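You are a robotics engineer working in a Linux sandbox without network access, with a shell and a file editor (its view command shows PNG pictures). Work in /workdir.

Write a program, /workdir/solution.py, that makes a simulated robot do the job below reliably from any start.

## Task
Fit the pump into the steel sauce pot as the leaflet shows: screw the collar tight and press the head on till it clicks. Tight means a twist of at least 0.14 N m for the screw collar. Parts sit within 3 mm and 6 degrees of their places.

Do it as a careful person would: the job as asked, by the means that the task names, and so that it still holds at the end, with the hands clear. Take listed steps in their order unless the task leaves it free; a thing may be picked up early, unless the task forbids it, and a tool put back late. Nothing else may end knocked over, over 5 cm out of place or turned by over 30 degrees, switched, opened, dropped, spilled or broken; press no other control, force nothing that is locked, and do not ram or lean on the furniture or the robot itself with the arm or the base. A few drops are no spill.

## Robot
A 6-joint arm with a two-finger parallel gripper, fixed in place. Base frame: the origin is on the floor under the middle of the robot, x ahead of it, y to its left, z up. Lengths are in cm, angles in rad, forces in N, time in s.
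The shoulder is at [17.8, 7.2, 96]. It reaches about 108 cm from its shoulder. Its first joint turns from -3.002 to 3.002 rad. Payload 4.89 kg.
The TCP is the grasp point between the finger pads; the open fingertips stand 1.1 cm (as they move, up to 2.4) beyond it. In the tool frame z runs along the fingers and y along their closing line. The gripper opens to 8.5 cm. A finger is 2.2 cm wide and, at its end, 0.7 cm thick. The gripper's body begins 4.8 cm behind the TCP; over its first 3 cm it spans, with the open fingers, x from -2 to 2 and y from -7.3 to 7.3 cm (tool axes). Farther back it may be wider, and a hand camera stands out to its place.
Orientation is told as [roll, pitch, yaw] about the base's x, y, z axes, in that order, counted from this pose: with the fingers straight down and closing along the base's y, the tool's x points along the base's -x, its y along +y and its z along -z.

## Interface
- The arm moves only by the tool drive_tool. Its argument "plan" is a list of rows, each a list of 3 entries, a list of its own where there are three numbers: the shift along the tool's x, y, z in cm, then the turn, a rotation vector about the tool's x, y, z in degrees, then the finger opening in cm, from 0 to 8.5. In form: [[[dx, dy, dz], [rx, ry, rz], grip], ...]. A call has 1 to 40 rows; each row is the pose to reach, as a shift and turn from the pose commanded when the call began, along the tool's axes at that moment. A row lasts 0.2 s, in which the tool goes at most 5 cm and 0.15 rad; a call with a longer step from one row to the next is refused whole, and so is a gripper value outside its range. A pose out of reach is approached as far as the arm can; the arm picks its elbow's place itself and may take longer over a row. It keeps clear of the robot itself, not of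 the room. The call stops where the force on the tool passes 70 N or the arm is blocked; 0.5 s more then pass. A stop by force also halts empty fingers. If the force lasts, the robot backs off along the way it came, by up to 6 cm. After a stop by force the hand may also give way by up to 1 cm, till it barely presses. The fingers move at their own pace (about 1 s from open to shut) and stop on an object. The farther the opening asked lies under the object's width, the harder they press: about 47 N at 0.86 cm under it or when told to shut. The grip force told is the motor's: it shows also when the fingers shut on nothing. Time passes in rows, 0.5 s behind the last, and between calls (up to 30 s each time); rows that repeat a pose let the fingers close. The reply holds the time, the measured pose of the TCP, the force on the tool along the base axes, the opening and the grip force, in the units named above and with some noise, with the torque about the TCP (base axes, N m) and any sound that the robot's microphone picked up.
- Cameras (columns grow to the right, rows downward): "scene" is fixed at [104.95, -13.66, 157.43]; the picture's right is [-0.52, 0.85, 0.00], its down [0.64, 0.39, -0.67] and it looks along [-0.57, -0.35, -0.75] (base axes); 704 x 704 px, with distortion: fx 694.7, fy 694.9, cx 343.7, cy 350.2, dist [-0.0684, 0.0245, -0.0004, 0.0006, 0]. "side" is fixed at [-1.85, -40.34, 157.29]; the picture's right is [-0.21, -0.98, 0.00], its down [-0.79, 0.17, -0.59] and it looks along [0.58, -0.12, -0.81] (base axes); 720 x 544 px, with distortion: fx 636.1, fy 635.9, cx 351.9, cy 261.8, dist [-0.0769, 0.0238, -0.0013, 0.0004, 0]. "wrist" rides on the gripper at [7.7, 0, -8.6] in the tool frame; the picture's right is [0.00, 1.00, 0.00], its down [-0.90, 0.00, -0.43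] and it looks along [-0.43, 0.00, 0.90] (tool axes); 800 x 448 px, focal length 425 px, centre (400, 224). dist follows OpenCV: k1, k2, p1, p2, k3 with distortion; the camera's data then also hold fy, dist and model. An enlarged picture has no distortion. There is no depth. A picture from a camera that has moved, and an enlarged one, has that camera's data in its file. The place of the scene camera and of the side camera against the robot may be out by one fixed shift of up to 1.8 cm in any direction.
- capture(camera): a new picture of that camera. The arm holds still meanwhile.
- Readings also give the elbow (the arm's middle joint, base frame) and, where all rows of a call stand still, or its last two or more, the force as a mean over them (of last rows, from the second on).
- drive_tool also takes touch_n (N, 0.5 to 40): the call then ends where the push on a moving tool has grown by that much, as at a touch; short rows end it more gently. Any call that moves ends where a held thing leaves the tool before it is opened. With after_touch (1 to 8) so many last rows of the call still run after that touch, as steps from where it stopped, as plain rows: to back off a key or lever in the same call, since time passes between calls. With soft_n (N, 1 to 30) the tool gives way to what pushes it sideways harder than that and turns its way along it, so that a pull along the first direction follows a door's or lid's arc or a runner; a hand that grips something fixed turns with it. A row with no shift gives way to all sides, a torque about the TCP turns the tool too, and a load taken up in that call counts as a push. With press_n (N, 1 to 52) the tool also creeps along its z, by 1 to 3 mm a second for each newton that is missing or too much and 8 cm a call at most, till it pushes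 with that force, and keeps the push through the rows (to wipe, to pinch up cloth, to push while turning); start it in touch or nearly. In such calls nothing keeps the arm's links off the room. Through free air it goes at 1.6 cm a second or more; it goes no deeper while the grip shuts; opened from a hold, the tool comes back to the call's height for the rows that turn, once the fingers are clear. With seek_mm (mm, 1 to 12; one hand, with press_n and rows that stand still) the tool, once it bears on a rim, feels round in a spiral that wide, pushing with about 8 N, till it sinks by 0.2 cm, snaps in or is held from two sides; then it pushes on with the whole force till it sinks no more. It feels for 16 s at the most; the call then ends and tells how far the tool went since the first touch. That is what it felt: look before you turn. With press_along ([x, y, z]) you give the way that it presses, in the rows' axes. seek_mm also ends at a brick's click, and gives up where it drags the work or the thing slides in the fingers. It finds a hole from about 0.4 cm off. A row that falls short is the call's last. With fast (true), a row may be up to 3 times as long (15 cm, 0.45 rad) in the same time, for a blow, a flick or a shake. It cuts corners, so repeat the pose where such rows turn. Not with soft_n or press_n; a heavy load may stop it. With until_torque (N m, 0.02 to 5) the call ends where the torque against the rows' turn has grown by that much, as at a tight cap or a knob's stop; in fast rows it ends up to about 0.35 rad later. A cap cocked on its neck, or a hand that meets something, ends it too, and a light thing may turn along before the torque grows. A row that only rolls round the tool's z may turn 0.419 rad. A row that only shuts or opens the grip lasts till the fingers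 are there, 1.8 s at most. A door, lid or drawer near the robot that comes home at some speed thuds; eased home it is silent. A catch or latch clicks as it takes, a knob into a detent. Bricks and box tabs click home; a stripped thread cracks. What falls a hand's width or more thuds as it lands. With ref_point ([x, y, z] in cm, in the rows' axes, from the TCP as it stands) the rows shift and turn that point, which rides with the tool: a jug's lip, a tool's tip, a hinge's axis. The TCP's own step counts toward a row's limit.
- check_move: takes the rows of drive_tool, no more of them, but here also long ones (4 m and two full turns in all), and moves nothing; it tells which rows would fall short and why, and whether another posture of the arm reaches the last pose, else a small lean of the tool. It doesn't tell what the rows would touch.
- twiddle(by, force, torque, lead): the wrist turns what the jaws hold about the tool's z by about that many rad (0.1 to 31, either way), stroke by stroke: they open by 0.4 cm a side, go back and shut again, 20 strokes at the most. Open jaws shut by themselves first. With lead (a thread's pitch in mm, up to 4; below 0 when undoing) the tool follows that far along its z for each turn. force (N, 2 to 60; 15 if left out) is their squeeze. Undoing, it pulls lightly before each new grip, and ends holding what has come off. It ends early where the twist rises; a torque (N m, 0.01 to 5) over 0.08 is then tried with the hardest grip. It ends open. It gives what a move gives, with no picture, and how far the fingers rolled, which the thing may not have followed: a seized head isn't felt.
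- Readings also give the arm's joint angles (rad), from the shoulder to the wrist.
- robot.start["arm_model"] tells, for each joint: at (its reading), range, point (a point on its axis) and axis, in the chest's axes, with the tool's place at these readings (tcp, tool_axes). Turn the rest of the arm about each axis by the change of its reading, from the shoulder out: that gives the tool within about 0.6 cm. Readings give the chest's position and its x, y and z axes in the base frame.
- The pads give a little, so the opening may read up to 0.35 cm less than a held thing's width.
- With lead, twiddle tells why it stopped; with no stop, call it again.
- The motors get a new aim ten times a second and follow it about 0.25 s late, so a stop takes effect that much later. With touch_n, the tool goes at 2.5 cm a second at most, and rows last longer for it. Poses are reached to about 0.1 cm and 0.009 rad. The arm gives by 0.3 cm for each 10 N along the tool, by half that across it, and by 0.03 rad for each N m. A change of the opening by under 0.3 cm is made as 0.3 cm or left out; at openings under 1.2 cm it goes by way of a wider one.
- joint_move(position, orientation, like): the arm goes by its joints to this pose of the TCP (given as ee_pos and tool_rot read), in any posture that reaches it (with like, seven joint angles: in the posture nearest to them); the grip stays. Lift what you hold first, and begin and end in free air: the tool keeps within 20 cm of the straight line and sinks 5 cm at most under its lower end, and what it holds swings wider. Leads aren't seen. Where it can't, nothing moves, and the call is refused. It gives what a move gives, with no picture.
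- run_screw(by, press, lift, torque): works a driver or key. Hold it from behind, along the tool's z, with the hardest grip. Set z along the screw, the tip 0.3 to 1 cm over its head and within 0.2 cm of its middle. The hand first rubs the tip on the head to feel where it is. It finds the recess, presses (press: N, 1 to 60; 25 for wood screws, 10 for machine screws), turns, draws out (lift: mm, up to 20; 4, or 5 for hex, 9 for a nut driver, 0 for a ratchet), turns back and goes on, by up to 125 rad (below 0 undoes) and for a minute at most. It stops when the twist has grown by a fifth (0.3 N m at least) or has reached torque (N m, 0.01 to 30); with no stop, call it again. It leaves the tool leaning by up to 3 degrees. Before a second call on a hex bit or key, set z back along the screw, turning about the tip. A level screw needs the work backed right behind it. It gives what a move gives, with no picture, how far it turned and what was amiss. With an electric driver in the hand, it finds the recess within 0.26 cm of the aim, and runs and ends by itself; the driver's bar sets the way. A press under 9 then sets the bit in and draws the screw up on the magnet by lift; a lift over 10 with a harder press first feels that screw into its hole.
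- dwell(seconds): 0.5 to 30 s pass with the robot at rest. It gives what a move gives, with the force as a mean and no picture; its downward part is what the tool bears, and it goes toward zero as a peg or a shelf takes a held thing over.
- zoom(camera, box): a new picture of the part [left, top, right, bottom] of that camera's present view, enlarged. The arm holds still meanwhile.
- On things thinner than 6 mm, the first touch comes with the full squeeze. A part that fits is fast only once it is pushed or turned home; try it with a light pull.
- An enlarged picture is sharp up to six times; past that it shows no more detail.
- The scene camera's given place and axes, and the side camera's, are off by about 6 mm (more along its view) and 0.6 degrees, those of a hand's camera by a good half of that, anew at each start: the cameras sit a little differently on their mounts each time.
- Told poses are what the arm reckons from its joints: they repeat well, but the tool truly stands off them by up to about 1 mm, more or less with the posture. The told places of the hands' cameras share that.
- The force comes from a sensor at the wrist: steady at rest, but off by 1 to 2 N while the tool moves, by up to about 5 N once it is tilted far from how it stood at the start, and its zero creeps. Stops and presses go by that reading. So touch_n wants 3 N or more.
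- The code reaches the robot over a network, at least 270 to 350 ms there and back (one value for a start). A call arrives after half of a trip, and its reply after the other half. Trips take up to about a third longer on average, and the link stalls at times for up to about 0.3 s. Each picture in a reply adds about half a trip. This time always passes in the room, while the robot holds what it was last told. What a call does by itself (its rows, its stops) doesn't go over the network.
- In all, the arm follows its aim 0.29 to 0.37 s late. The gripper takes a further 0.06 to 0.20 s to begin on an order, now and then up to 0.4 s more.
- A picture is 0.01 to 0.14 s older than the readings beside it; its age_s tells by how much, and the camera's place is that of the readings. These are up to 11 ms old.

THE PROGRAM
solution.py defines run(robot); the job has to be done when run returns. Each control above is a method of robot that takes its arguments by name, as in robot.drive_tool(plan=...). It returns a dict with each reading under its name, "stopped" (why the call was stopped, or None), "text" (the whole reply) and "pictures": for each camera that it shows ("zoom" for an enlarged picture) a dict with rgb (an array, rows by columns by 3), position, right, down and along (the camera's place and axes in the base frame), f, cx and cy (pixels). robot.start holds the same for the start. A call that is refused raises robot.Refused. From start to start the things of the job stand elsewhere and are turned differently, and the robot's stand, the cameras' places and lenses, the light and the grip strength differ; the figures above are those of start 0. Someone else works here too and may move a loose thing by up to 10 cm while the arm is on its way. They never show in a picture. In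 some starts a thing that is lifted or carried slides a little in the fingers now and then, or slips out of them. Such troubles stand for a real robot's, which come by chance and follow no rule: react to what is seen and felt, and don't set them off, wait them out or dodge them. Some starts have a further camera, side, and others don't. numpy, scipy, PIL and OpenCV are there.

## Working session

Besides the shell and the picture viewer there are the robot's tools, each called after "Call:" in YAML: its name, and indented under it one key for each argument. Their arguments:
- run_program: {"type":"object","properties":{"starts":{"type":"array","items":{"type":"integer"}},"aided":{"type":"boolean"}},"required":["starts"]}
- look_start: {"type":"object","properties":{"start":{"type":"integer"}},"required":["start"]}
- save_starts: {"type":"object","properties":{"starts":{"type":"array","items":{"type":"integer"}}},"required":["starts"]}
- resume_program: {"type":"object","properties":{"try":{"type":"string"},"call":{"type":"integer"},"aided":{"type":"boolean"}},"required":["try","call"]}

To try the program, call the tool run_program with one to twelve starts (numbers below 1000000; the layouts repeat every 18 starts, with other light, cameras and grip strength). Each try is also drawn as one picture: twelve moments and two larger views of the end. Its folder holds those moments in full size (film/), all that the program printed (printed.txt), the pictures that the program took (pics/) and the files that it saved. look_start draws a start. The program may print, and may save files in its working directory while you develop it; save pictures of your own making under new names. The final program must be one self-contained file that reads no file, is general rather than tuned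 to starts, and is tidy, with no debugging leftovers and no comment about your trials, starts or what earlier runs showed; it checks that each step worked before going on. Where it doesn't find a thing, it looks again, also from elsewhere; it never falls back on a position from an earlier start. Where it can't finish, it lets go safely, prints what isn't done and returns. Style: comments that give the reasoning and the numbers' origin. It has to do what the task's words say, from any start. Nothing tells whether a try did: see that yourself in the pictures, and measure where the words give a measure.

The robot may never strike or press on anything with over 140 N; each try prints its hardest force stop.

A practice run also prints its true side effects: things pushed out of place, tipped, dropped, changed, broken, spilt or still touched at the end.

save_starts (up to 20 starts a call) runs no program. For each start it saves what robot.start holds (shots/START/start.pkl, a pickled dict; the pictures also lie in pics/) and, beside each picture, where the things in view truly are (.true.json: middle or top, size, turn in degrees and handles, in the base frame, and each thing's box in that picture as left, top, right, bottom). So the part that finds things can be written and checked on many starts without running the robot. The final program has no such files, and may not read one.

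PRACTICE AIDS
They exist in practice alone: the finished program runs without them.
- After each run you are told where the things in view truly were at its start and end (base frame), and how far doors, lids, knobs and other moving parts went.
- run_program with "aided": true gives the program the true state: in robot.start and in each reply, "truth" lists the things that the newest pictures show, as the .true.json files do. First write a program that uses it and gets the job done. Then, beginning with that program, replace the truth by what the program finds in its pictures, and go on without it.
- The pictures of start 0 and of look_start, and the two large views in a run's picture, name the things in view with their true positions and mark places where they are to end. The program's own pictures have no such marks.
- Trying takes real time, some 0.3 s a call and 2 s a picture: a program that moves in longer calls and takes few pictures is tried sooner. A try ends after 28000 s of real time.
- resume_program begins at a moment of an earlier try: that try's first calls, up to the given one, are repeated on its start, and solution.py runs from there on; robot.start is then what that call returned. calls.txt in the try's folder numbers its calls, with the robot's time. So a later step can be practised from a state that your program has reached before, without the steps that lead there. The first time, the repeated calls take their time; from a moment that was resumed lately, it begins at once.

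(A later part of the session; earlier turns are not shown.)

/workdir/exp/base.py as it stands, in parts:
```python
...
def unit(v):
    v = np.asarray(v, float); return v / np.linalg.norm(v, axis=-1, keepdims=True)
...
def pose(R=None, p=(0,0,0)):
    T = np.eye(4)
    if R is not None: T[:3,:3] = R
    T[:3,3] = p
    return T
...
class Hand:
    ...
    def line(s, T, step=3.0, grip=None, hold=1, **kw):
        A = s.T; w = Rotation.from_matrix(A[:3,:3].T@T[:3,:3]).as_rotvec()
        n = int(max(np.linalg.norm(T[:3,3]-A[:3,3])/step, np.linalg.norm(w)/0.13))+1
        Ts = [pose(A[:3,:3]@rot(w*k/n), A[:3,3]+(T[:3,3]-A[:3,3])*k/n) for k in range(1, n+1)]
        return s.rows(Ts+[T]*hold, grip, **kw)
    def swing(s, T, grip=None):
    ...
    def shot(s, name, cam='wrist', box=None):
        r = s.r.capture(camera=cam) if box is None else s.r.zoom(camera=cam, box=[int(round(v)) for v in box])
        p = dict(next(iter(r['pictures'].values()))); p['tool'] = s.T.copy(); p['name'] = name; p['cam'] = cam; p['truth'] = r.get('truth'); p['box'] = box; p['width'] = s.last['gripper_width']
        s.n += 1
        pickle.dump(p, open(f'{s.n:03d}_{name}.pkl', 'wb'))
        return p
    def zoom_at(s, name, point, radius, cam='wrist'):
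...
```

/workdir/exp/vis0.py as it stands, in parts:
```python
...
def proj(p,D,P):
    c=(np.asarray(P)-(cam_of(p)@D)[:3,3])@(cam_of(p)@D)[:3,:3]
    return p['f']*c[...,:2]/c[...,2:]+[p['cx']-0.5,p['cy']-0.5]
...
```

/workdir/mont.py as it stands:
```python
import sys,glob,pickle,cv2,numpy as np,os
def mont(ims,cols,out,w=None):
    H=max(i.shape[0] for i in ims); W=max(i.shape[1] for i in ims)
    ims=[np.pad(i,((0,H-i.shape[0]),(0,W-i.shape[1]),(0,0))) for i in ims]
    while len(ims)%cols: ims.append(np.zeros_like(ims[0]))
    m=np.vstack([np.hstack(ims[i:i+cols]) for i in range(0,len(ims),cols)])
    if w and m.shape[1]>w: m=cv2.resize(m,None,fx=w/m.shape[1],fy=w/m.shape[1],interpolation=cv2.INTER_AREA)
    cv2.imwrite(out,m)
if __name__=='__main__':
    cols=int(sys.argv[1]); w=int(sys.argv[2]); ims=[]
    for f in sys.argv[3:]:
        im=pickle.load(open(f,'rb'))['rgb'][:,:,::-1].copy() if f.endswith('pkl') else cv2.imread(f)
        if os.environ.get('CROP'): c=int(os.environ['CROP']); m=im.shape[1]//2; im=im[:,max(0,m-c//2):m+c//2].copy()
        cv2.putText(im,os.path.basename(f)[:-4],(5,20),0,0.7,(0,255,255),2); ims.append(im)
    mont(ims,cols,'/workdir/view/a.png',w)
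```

View /workdir/view/a.png

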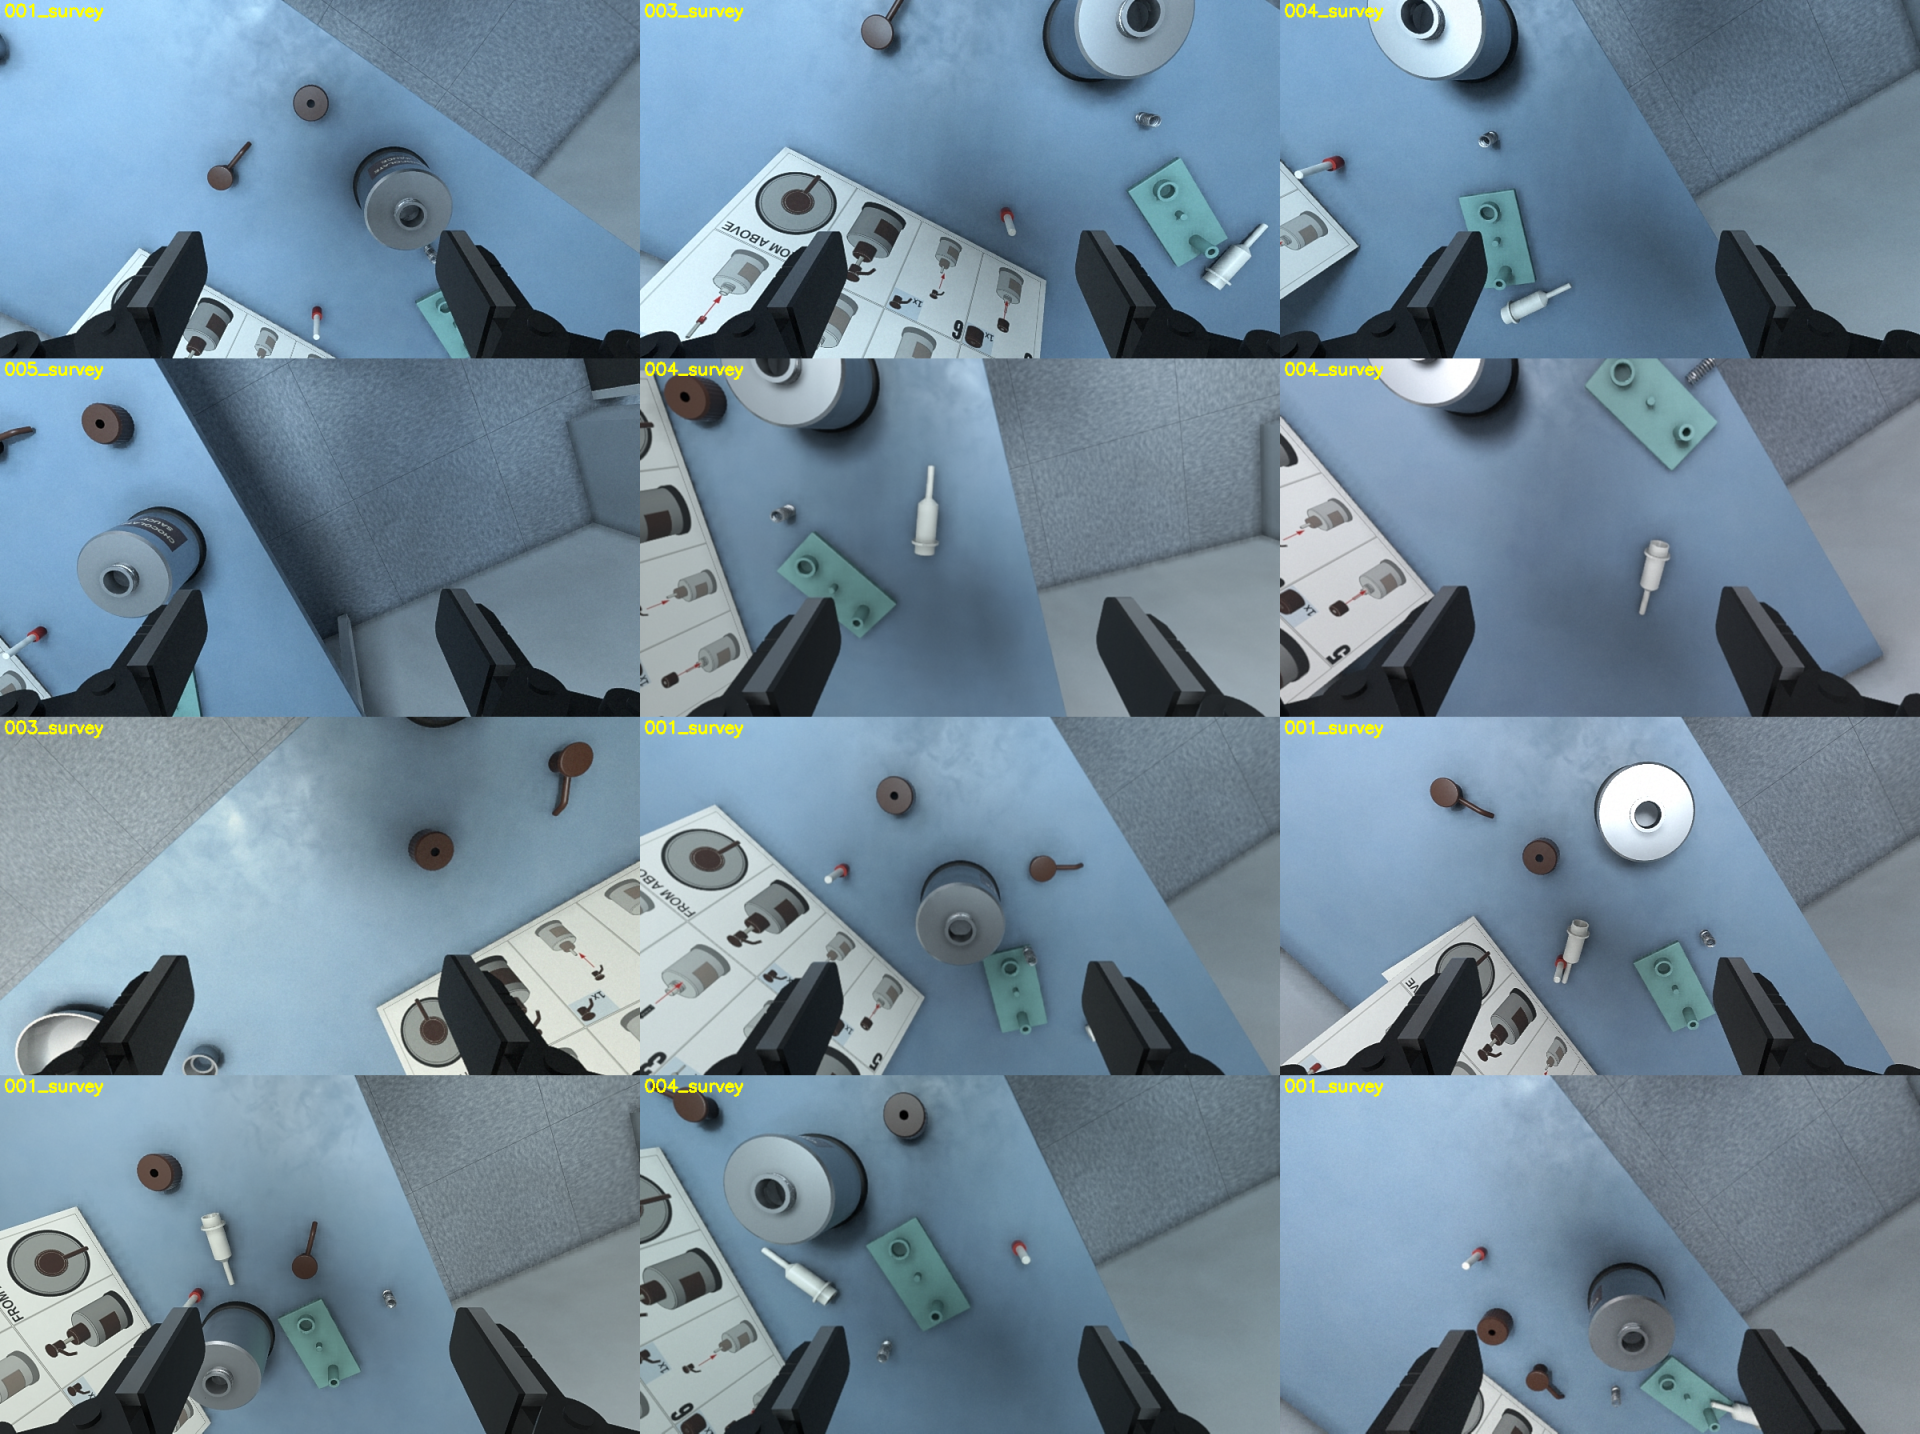

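```bash
cd /workdir
cat > exp/e8.py <<'EOF'
def run(robot):
    h = Hand(robot); S = robot.start; c = S['pictures']['scene']['position']
    P = np.array([40,50,100.]); ray = unit(P+[0,0,10]-c); side = unit(np.cross([0,0,1.],ray)); z = -np.cross(ray, side)
    for name, x, w in [('xz',side,8.5),('yz85',-ray,8.5),('yz40',-ray,4.0),('yz10',-ray,1.0)]:
        T = pose(np.c_[x,np.cross(z,x),z], P); h.swing(T, grip=w); h.line(T, hold=5)
        h.zoom_at(name, P-z*11, 17, 'scene'); h.zoom_at(name+'f', P-z*3, 8, 'scene'); h.shot('w'+name)
EOF
cat exp/base.py exp/e8.py > solution.py
```

```text
(no output)
```

Call:
run_program:
  starts: [13]

```text
start 13: the program ran to its end; ended at 24 s after 20 calls; force stops 0; side effects: none; picture: runs/012_start13/film.png
truly, at the start (base frame, cm): steel sauce pot middle [53.1, 63.5, 80.3], turned 90.0 degrees; pump barrel middle [47.5, 49.8, 75.3], turned -12.0 degrees; pump spring middle [28.3, 67.7, 75.8], turned 167.0 degrees; pump plunger middle [54.9, 54.2, 77.3], turned 78.0 degrees; screw collar middle [49.0, 36.2, 75.7], turned -9.0 degrees; pump head middle [35.9, 55.3, 75.5], turned -40.0 degrees
truly, at the end (base frame, cm): steel sauce pot middle [53.1, 63.5, 80.3], turned 90.0 degrees; pump barrel middle [47.5, 49.8, 75.3], turned -12.0 degrees; pump spring middle [28.3, 67.7, 75.8], turned 167.0 degrees; pump plunger middle [54.9, 54.2, 77.3], turned 78.0 degrees; screw collar middle [49.0, 36.2, 75.7], turned -9.0 degrees; pump head middle [35.9, 55.3, 75.5], turned -40.0 degrees; pump parts stand middle [41.8, 71.0, 76.2], turned -90.0 degrees; leaflet middle [74.4, 54.8, 87.3], turned -95.0 degrees
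```

```bash
cd /workdir/exp; cat > grip.py <<'EOF'
from vis0 import *
d=sorted(glob.glob('/workdir/runs/*start13'))[-1]; ims=[]
for n,ax,half,z0,z1 in [('xz',0,14,-30,4),('yz85f',1,8,-11,4),('yz40f',1,8,-11,4),('yz10f',1,8,-11,4)]:
    p=pickle.load(open(glob.glob(f'{d}/???_{n}.pkl')[0],'rb')); s=520/(z1-z0)
    a,z=np.meshgrid(np.arange(-half,half,1/s),np.arange(z0,z1,1/s)); P=np.zeros(a.shape+(3,)); P[...,ax]=a; P[...,2]=z
    uv=proj(p,np.eye(4),P@p['tool'][:3,:3].T+p['tool'][:3,3]).astype(np.float32)
    im=cv2.remap((255*(p['rgb'][:,:,::-1]/255.)**0.5).astype(np.uint8),uv[...,0],uv[...,1],1)
    st=2
    for x in range(-half,half+1,st): cv2.line(im,(int((x+half)*s),0),(int((x+half)*s),999),(0,0,255) if x==0 else (0,200,200),1); cv2.putText(im,str(x),(int((x+half)*s),im.shape[0]-4),0,0.4,(0,0,255))
    for x in range(z0+z0%2,z1+1,st): cv2.line(im,(0,int((x-z0)*s)),(999,int((x-z0)*s)),(0,0,255) if x==0 else (0,200,200),1); cv2.putText(im,str(x),(2,int((x-z0)*s)),0,0.4,(0,0,255))
    ims.append(im)
mont(ims,2,'/workdir/view/a.png')
EOF
python3 grip.py
```

```text
(no output)
```

View /workdir/view/a.png

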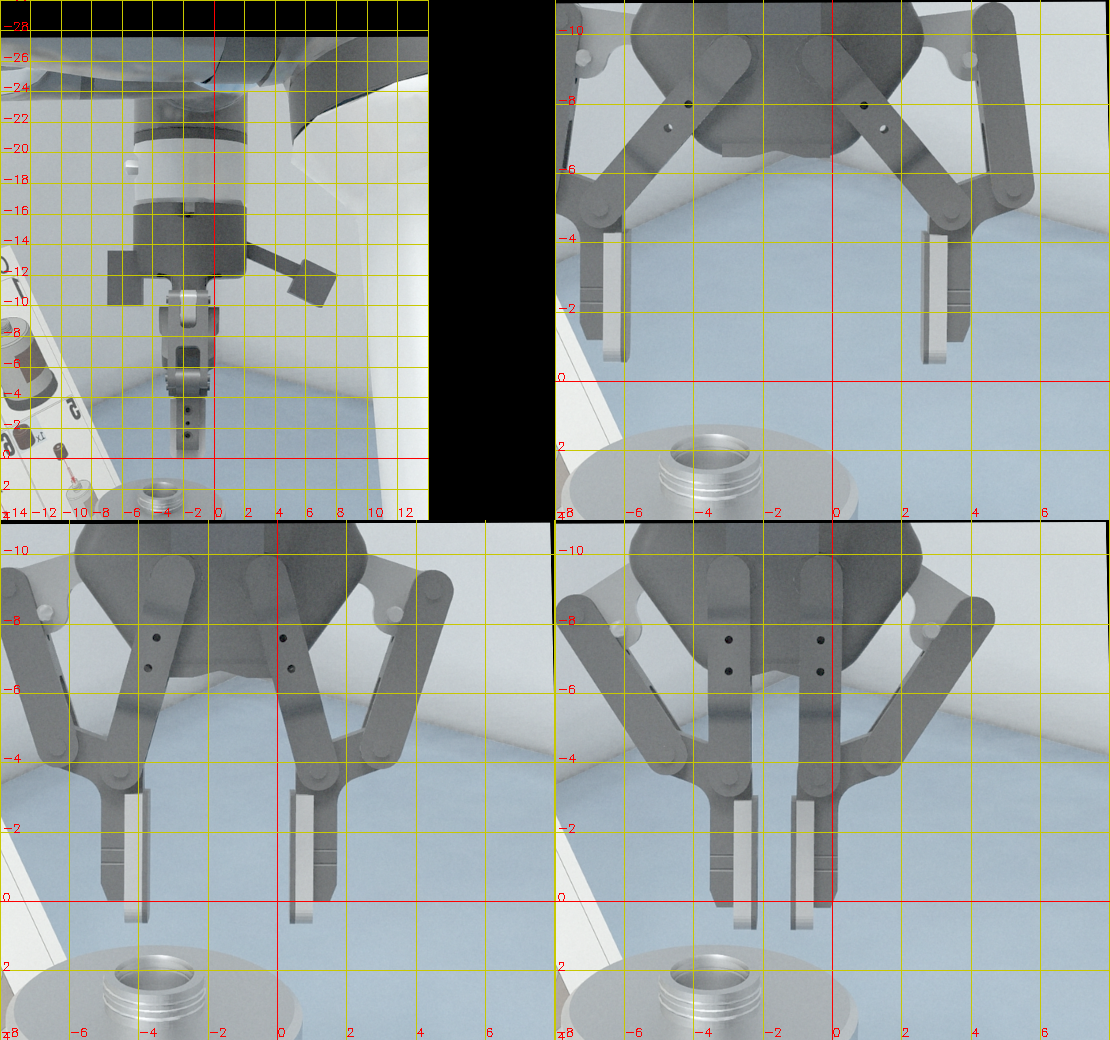

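```bash
cd /workdir
cat > /tmp/f.py <<'EOF'
import sys; sys.path.insert(0,'/workdir/exp')
from vis0 import *
L=pickle.load(open('/workdir/truth18.pkl','rb'))
for s in range(36,54):
    ps=[pickle.load(open(f,'rb')) for f in sorted(glob.glob(f'/workdir/runs/01[01]_start{s}/*survey.pkl'))]
    def feat(rgb):
        l=np.log(cv2.GaussianBlur(rgb.astype(np.float32),(0,0),1)+12); return l[...,0]-l[...,2], l[...,1]-(l[...,0]+l[...,2])/2, l.mean(2)
    F=[feat(p['rgb']) for p in ps]
    a=np.concatenate([f[0][:280].ravel() for f in F]); g=np.concatenate([f[1][:280].ravel() for f in F]); v=np.concatenate([f[2][:280].ravel() for f in F])
    m=a<np.percentile(a,40); a0,g0,v0=np.median(a[m]),np.median(g[m]),np.median(v[m])
    out=f'{s} table {a0:.2f} {g0:.2f} {np.exp(v0):.0f} hi {np.percentile(a,[1,50,60])-a0}'.replace('[','').replace(']','')
    for n,off in [('screw collar',[1.2,0,1.7]),('pump barrel',[0,0,.5]),('steel sauce pot',[3.6,0,4.7]),('pump spring',[0,0,0])]:
        vals=[]
        for p,f in zip(ps,F):
            u,w=proj(p,np.eye(4),np.array(L[s%18][n]['centre'])+off)
            if 5<u<795 and 5<w<275: vals.append([x[int(w)-2:int(w)+3,int(u)-2:int(u)+3].mean() for x in f])
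        if vals: vals=np.array(vals)-[a0,g0,v0]; out+=f' |{n[-6:]} a {vals[:,0].min():.2f}-{vals[:,0].max():.2f} g {vals[:,1].mean():.2f} v {vals[:,2].min():.1f} {vals[:,2].max():.1f}'
    print(out)
EOF
python3 /tmp/f.py
```

```text
36 table -0.46 0.04 161 hi -0.035  0.037  0.073 |collar a 0.42-0.60 g -0.08 v -0.7 -0.5 |ce pot a 0.25-0.32 g -0.01 v -0.0 0.4 |spring a 0.20-0.28 g -0.02 v -0.6 -0.2
37 table -0.36 0.02 164 hi -0.039  0.045  0.132 |collar a 0.33-0.69 g -0.08 v -1.0 -0.2 |barrel a 0.29-0.29 g -0.00 v 0.4 0.4 |ce pot a 0.21-0.31 g -0.01 v -0.4 0.5 |spring a 0.17-0.22 g -0.02 v -0.4 -0.2
38 table -0.42 0.03 163 hi -0.035  0.036  0.068 |collar a 0.65-0.70 g -0.09 v -0.8 -0.7 |barrel a 0.32-0.32 g -0.00 v 0.2 0.4 |ce pot a 0.22-0.23 g -0.02 v -0.2 -0.1 |spring a 0.11-0.23 g -0.01 v -0.3 -0.0
39 table -0.38 0.05 161 hi -0.03   0.031  0.054 |collar a 0.37-0.75 g -0.09 v -1.2 -0.7 |barrel a 0.30-0.30 g -0.01 v 0.3 0.4 |ce pot a 0.21-0.23 g -0.02 v -0.1 -0.0
40 table -0.33 0.01 159 hi -0.03   0.03   0.044 |collar a 0.34-0.55 g -0.07 v -0.5 -0.2 |ce pot a 0.23-0.33 g -0.01 v -0.4 0.5 |spring a 0.13-0.18 g -0.01 v -0.6 -0.4
41 table -0.36 0.03 151 hi -0.031  0.037  0.109 |collar a 0.48-0.71 g -0.09 v -0.9 -0.4 |barrel a 0.26-0.30 g -0.00 v 0.2 0.4 |ce pot a 0.21-0.24 g -0.01 v -0.2 0.4 |spring a 0.13-0.22 g -0.01 v -0.5 -0.4
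42 table -0.37 0.06 156 hi -0.034  0.03   0.045 |collar a 0.42-0.75 g -0.08 v -0.9 -0.5 |barrel a 0.29-0.29 g -0.01 v 0.4 0.5 |ce pot a 0.22-0.22 g -0.01 v -0.0 0.1 |spring a 0.15-0.17 g -0.01 v -0.5 -0.4
43 table -0.30 0.05 128 hi -0.029  0.04   0.072 |collar a 0.38-0.41 g -0.05 v -0.1 -0.0 |barrel a 0.30-0.31 g -0.01 v 0.2 0.6 |ce pot a 0.23-0.24 g -0.02 v 0.1 0.2 |spring a 0.12-0.21 g -0.01 v -0.9 -0.2
44 table -0.35 0.04 145 hi -0.032  0.03   0.046 |collar a 0.59-0.73 g -0.09 v -0.9 -0.5 |barrel a 0.31-0.31 g -0.02 v 0.5 0.6 |ce pot a 0.22-0.24 g -0.02 v -0.1 0.3 |spring a 0.18-0.21 g -0.02 v -0.6 -0.3
45 table -0.29 0.04 132 hi -0.029  0.051  0.078 |collar a 0.42-0.60 g -0.08 v -0.7 -0.1 |barrel a 0.30-0.31 g -0.01 v 0.6 0.7 |ce pot a 0.22-0.31 g -0.02 v 0.1 0.7 |spring a 0.24-0.24 g -0.02 v -0.3 0.1
46 table -0.32 0.02 161 hi -0.036  0.04   0.124 |collar a 0.46-0.46 g -0.08 v -0.9 -0.9 |barrel a 0.30-0.30 g 0.00 v 0.3 0.3 |ce pot a 0.22-0.23 g -0.02 v -0.2 0.2 |spring a 0.15-0.19 g -0.02 v -0.3 -0.3
47 table -0.37 0.04 148 hi -0.035  0.046  0.141 |collar a 0.46-0.65 g -0.08 v -0.4 -0.4 |ce pot a 0.22-0.23 g -0.01 v -0.0 0.3 |spring a 0.14-0.24 g -0.00 v -1.4 -0.2
48 table -0.33 0.04 142 hi -0.028  0.032  0.055 |collar a 0.36-0.70 g -0.08 v -0.8 -0.1 |barrel a 0.31-0.32 g -0.01 v 0.4 0.5 |ce pot a 0.24-0.25 g -0.02 v 0.2 0.3 |spring a 0.18-0.24 g -0.03 v -0.5 -0.1
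49 table -0.31 0.04 153 hi -0.031  0.033  0.065 |collar a 0.62-0.69 g -0.10 v -0.8 -0.5 |barrel a 0.30-0.31 g -0.01 v 0.3 0.5 |ce pot a 0.22-0.22 g -0.02 v -0.2 -0.1 |spring a 0.18-0.18 g -0.02 v -0.3 -0.3
50 table -0.23 0.03 147 hi -0.03   0.03   0.045 |collar a 0.67-0.74 g -0.10 v -0.8 -0.6 |barrel a 0.32-0.32 g -0.00 v 0.2 0.2 |ce pot a 0.23-0.25 g -0.02 v 0.0 0.5 |spring a 0.16-0.19 g -0.01 v -0.5 -0.4
51 table -0.33 0.02 159 hi -0.027  0.033  0.06  |collar a 0.56-0.70 g -0.09 v -0.8 -0.5 |barrel a 0.32-0.33 g -0.01 v 0.4 0.5 |ce pot a 0.23-0.27 g -0.01 v 0.2 0.5 |spring a 0.16-0.25 g -0.02 v -0.6 -0.2
52 table -0.40 0.04 167 hi -0.033  0.038  0.088 |collar a 0.37-0.57 g -0.07 v -0.5 -0.0 |ce pot a 0.22-0.29 g -0.00 v -0.2 0.4 |spring a 0.15-0.22 g -0.01 v -0.8 -0.2
53 table -0.32 0.02 165 hi -0.035  0.039  0.132 |collar a 0.67-0.67 g -0.10 v -0.7 -0.7 |barrel a 0.31-0.32 g -0.01 v 0.1 0.5 |ce pot a 0.22-0.22 g -0.02 v 0.1 0.2 |spring a 0.17-0.22 g -0.01 v -0.5 -0.3
```

```bash
cd /workdir && ls -la . exp src runs | head -100 && cat exp/base.py
```

```text
.:
total 76
drwxr-xr-x  9 agent agent  4096 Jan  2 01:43 .
drwxr-xr-x 22 root  root   4096 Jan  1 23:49 ..
drwxr-xr-x  2 agent agent  4096 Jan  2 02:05 exp
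-rw-r--r--  1 agent agent   941 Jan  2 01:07 mont.py
drwxr-xr-x  2 agent agent  4096 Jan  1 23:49 pics
drwxr-xr-x 28 agent agent  4096 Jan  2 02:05 runs
drwxr-xr-x 40 agent agent  4096 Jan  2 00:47 shots
-rw-r--r--  1 agent agent  5983 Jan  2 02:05 solution.py
drwxr-xr-x  2 agent agent  4096 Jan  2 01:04 src
drwxr-xr-x  3 agent agent  4096 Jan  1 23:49 start0
-rw-r--r--  1 agent agent 21306 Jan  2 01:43 truth18.pkl
drwxr-xr-x  2 agent agent  4096 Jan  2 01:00 view

exp:
total 64
drwxr-xr-x 2 agent agent 4096 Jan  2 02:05 .
drwxr-xr-x 9 agent agent 4096 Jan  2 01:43 ..
-rw-r--r-- 1 agent agent 5487 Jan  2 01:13 base.py
-rw-r--r-- 1 agent agent 1639 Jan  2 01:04 e1.py
-rw-r--r-- 1 agent agent 2827 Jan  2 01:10 e2.py
-rw-r--r-- 1 agent agent  836 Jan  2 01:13 e3.py
-rw-r--r-- 1 agent agent 1238 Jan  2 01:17 e4.py
-rw-r--r-- 1 agent agent  895 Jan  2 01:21 e5.py
-rw-r--r-- 1 agent agent  716 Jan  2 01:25 e6.py
-rw-r--r-- 1 agent agent  624 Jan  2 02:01 e7.py
-rw-r--r-- 1 agent agent  496 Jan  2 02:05 e8.py
-rw-r--r-- 1 agent agent  999 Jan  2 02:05 grip.py
-rw-r--r-- 1 agent agent 3531 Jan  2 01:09 meas.py
-rw-r--r-- 1 agent agent 1520 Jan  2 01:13 util.py
-rw-r--r-- 1 agent agent 2170 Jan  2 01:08 vis0.py

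runs:
total 112
drwxr-xr-x 28 agent agent 4096 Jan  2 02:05 .
drwxr-xr-x  9 agent agent 4096 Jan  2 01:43 ..
drwxr-xr-x  4 agent agent 4096 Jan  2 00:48 003_start0
drwxr-xr-x  4 agent agent 4096 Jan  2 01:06 004_start8
drwxr-xr-x  4 agent agent 4096 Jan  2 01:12 005_start8
drwxr-xr-x  4 agent agent 4096 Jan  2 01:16 006_start8
drwxr-xr-x  4 agent agent 4096 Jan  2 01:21 007_start8
drwxr-xr-x  4 agent agent 4096 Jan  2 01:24 008_start8
drwxr-xr-x  4 agent agent 4096 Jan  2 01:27 009_start8
drwxr-xr-x  4 agent agent 4096 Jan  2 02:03 010_start36
drwxr-xr-x  4 agent agent 4096 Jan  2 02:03 010_start37
drwxr-xr-x  4 agent agent 4096 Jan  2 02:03 010_start38
drwxr-xr-x  4 agent agent 4096 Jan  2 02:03 010_start39
drwxr-xr-x  4 agent agent 4096 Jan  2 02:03 010_start40
drwxr-xr-x  4 agent agent 4096 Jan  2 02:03 010_start41
drwxr-xr-x  4 agent agent 4096 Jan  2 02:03 010_start42
drwxr-xr-x  4 agent agent 4096 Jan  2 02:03 010_start43
drwxr-xr-x  4 agent agent 4096 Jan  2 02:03 010_start44
drwxr-xr-x  4 agent agent 4096 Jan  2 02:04 011_start45
drwxr-xr-x  4 agent agent 4096 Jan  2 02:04 011_start46
drwxr-xr-x  4 agent agent 4096 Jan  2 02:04 011_start47
drwxr-xr-x  4 agent agent 4096 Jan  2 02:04 011_start48
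drwxr-xr-x  4 agent agent 4096 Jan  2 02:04 011_start49
drwxr-xr-x  4 agent agent 4096 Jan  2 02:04 011_start50
drwxr-xr-x  4 agent agent 4096 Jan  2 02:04 011_start51
drwxr-xr-x  4 agent agent 4096 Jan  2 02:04 011_start52
drwxr-xr-x  4 agent agent 4096 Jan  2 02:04 011_start53
drwxr-xr-x  4 agent agent 4096 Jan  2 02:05 012_start13

src:
total 8
drwxr-xr-x 2 agent agent 4096 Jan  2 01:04 .
drwxr-xr-x 9 agent agent 4096 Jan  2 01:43 ..
import numpy as np, cv2, pickle, time
from scipy.spatial.transform import Rotation
np.set_printoptions(precision=3, suppress=True, linewidth=200)
DOWN = np.diag([-1.0, 1.0, -1.0])
def unit(v):
    v = np.asarray(v, float); return v / np.linalg.norm(v, axis=-1, keepdims=True)
def rot(v): return Rotation.from_rotvec(v).as_matrix()
def pose(R=None, p=(0,0,0)):
    T = np.eye(4)
    if R is not None: T[:3,:3] = R
    T[:3,3] = p
    return T
inv = np.linalg.inv
def told_pose(r): return pose(Rotation.from_euler('xyz', r['tool_rot']).as_matrix() @ DOWN, r['ee_pos'])
class Arm:
    def __init__(s, start):
        s.o = np.array(start['chest position']) + start['arm_model']['point'][0]
        s.a, s.b, s.c, s.d, s.e = 42.5, 39.2, 10.0, 13.4, 24.2
        s.lim = np.delete(np.array(start['arm_model']['range']), 2, 0)
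    def ik(s, T):
        z = T[:3,2]; W = T[:3,3] - s.e*z - s.o
        q1 = np.arctan2(W[1], W[0]) - np.arcsin(s.d/np.hypot(W[0], W[1]))
        er = np.array([np.cos(q1), np.sin(q1), 0]); et = np.array([-er[1], er[0], 0])
        q5 = np.arccos(z@et); ph = np.arctan2(-z@er, -z[2])
        r, h = W@er - s.c*np.cos(ph), W[2] + s.c*np.sin(ph)
        c = (r*r+h*h-s.a**2-s.b**2)/(2*s.a*s.b)
        if abs(c) > 1: return None
        q3 = np.arccos(c); q2 = np.arctan2(r, h) - np.arctan2(s.b*np.sin(q3), s.a+s.b*c)
        x0 = -(np.cos(ph)*er - np.sin(ph)*np.array([0,0,1.])); y0 = np.cross(z, x0)
        q = np.array([q1, q2, q3, q2+q3-ph, q5, np.arctan2(T[:3,0]@y0, T[:3,0]@x0)])
        if (q < s.lim[:,0]).any() or (q > s.lim[:,1]).any(): return None
        return q
    def fk(s, q):
        er = np.array([np.cos(q[0]), np.sin(q[0]), 0]); et = np.array([-er[1], er[0], 0]); ez = np.array([0,0,1.])
        ph = q[1]+q[2]-q[3]; u = np.cos(ph)*er - np.sin(ph)*ez
        W = s.o + s.d*et + s.a*(np.sin(q[1])*er+np.cos(q[1])*ez) + s.b*(np.sin(q[1]+q[2])*er+np.cos(q[1]+q[2])*ez) + s.c*u
        z = np.cos(q[4])*et - np.sin(q[4])*(np.sin(ph)*er+np.cos(ph)*ez)
        x = -np.cos(q[5])*u + np.sin(q[5])*np.cross(z, -u)
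        return pose(np.c_[x, np.cross(z, x), z], W + s.e*z)
class Hand:
    def __init__(s, robot):
        s.r = robot; s.arm = Arm(robot.start); s.last = robot.start; s.T = told_pose(robot.start); s.grip = 8.5; s.n = 0
        s.shots = []
    def took(s, r):
        s.last = r; s.T = told_pose(r); return r
    def rows(s, Ts, grip=None, **kw):
        if grip is not None: s.grip = grip
        for i in range(0, len(Ts), 40):
            B = inv(s.T) if i == 0 else inv(Ts[i-1])
            plan = [[(B@T)[:3,3].tolist(), np.degrees(Rotation.from_matrix((B@T)[:3,:3]).as_rotvec()).tolist(), float(s.grip)] for T in Ts[i:i+40]]
            r = s.took(s.r.drive_tool(plan=plan, **kw))
            if r['stopped']: print('STOPPED', r['stopped'][:50]); break
        return r
    def line(s, T, step=3.0, grip=None, hold=1, **kw):
        A = s.T; w = Rotation.from_matrix(A[:3,:3].T@T[:3,:3]).as_rotvec()
        n = int(max(np.linalg.norm(T[:3,3]-A[:3,3])/step, np.linalg.norm(w)/0.13))+1
        Ts = [pose(A[:3,:3]@rot(w*k/n), A[:3,3]+(T[:3,3]-A[:3,3])*k/n) for k in range(1, n+1)]
        return s.rows(Ts+[T]*hold, grip, **kw)
    def swing(s, T, grip=None):
        q0, q1 = s.arm.ik(s.T), s.arm.ik(T)
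        assert q1 is not None, 'no ik'
        n = 1
        while True:
            Ts = [s.arm.fk(q0+(q1-q0)*k/n) for k in range(n+1)]
            if all(np.linalg.norm(a[:3,3]-b[:3,3]) < 4.5 and Rotation.from_matrix(a[:3,:3].T@b[:3,:3]).magnitude() < 0.14 for a, b in zip(Ts, Ts[1:])): break
            n += 1
        return s.rows(Ts[1:]+[T], grip)
    def err(s, T):
        return s.T[:3,3]-T[:3,3], np.degrees(Rotation.from_matrix(s.T[:3,:3]@T[:3,:3].T).as_rotvec())
    def fingers(s, w, n=2):
        s.grip = w
        return s.took(s.r.drive_tool(plan=[[[0,0,0],[0,0,0],float(w)]]*n))
    def shot(s, name, cam='wrist', box=None):
        r = s.r.capture(camera=cam) if box is None else s.r.zoom(camera=cam, box=[int(round(v)) for v in box])
        p = dict(next(iter(r['pictures'].values()))); p['tool'] = s.T.copy(); p['name'] = name; p['cam'] = cam; p['truth'] = r.get('truth'); p['box'] = box; p['width'] = s.last['gripper_width']
        s.n += 1
        pickle.dump(p, open(f'{s.n:03d}_{name}.pkl', 'wb'))
        return p
    def zoom_at(s, name, point, radius, cam='wrist'):
        if cam == 'wrist':
            C = s.T@MOUNT; f, cx, cy, w, h = 425.3, 400, 224, 800, 448
        else:
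            p = s.r.start['pictures'][cam]; C = pose(np.c_[p['right'], p['down'], p['along']], p['position']); f, cx, cy = p['f'], p['cx'], p['cy']; h, w = p['rgb'].shape[:2]
        c = (inv(C)@np.r_[point, 1])[:3]; u, v = f*c[0]/c[2]+cx, f*c[1]/c[2]+cy
        rv = max(f*radius/c[2], h/12); ru = rv*w/h
        ru, rv = min(ru, w/2), min(rv, h/2)
        u = np.clip(u, ru, w-ru); v = np.clip(v, rv, h-rv)
        return s.shot(name, cam, [u-ru, v-rv, u+ru, v+rv])
_a = np.radians(25.4)
MOUNT = pose(np.c_[[0,1,0], [-np.cos(_a),0,-np.sin(_a)], [-np.sin(_a),0,np.cos(_a)]], [7.7,0,-8.6])
def look_pose(point, dist, az, el):
    """camera at azimuth az (from the point), el from the vertical"""
    d = np.array([np.cos(az)*np.sin(el), np.sin(az)*np.sin(el), np.cos(el)])
    right = np.array([np.sin(az), -np.cos(az), 0]); along = -d
    return pose(np.c_[right, np.cross(along, right), along], np.asarray(point)+dist*d) @ inv(MOUNT)
def truth(r, name):
    for t in r['truth']:
        if name in t['name']: return t
```

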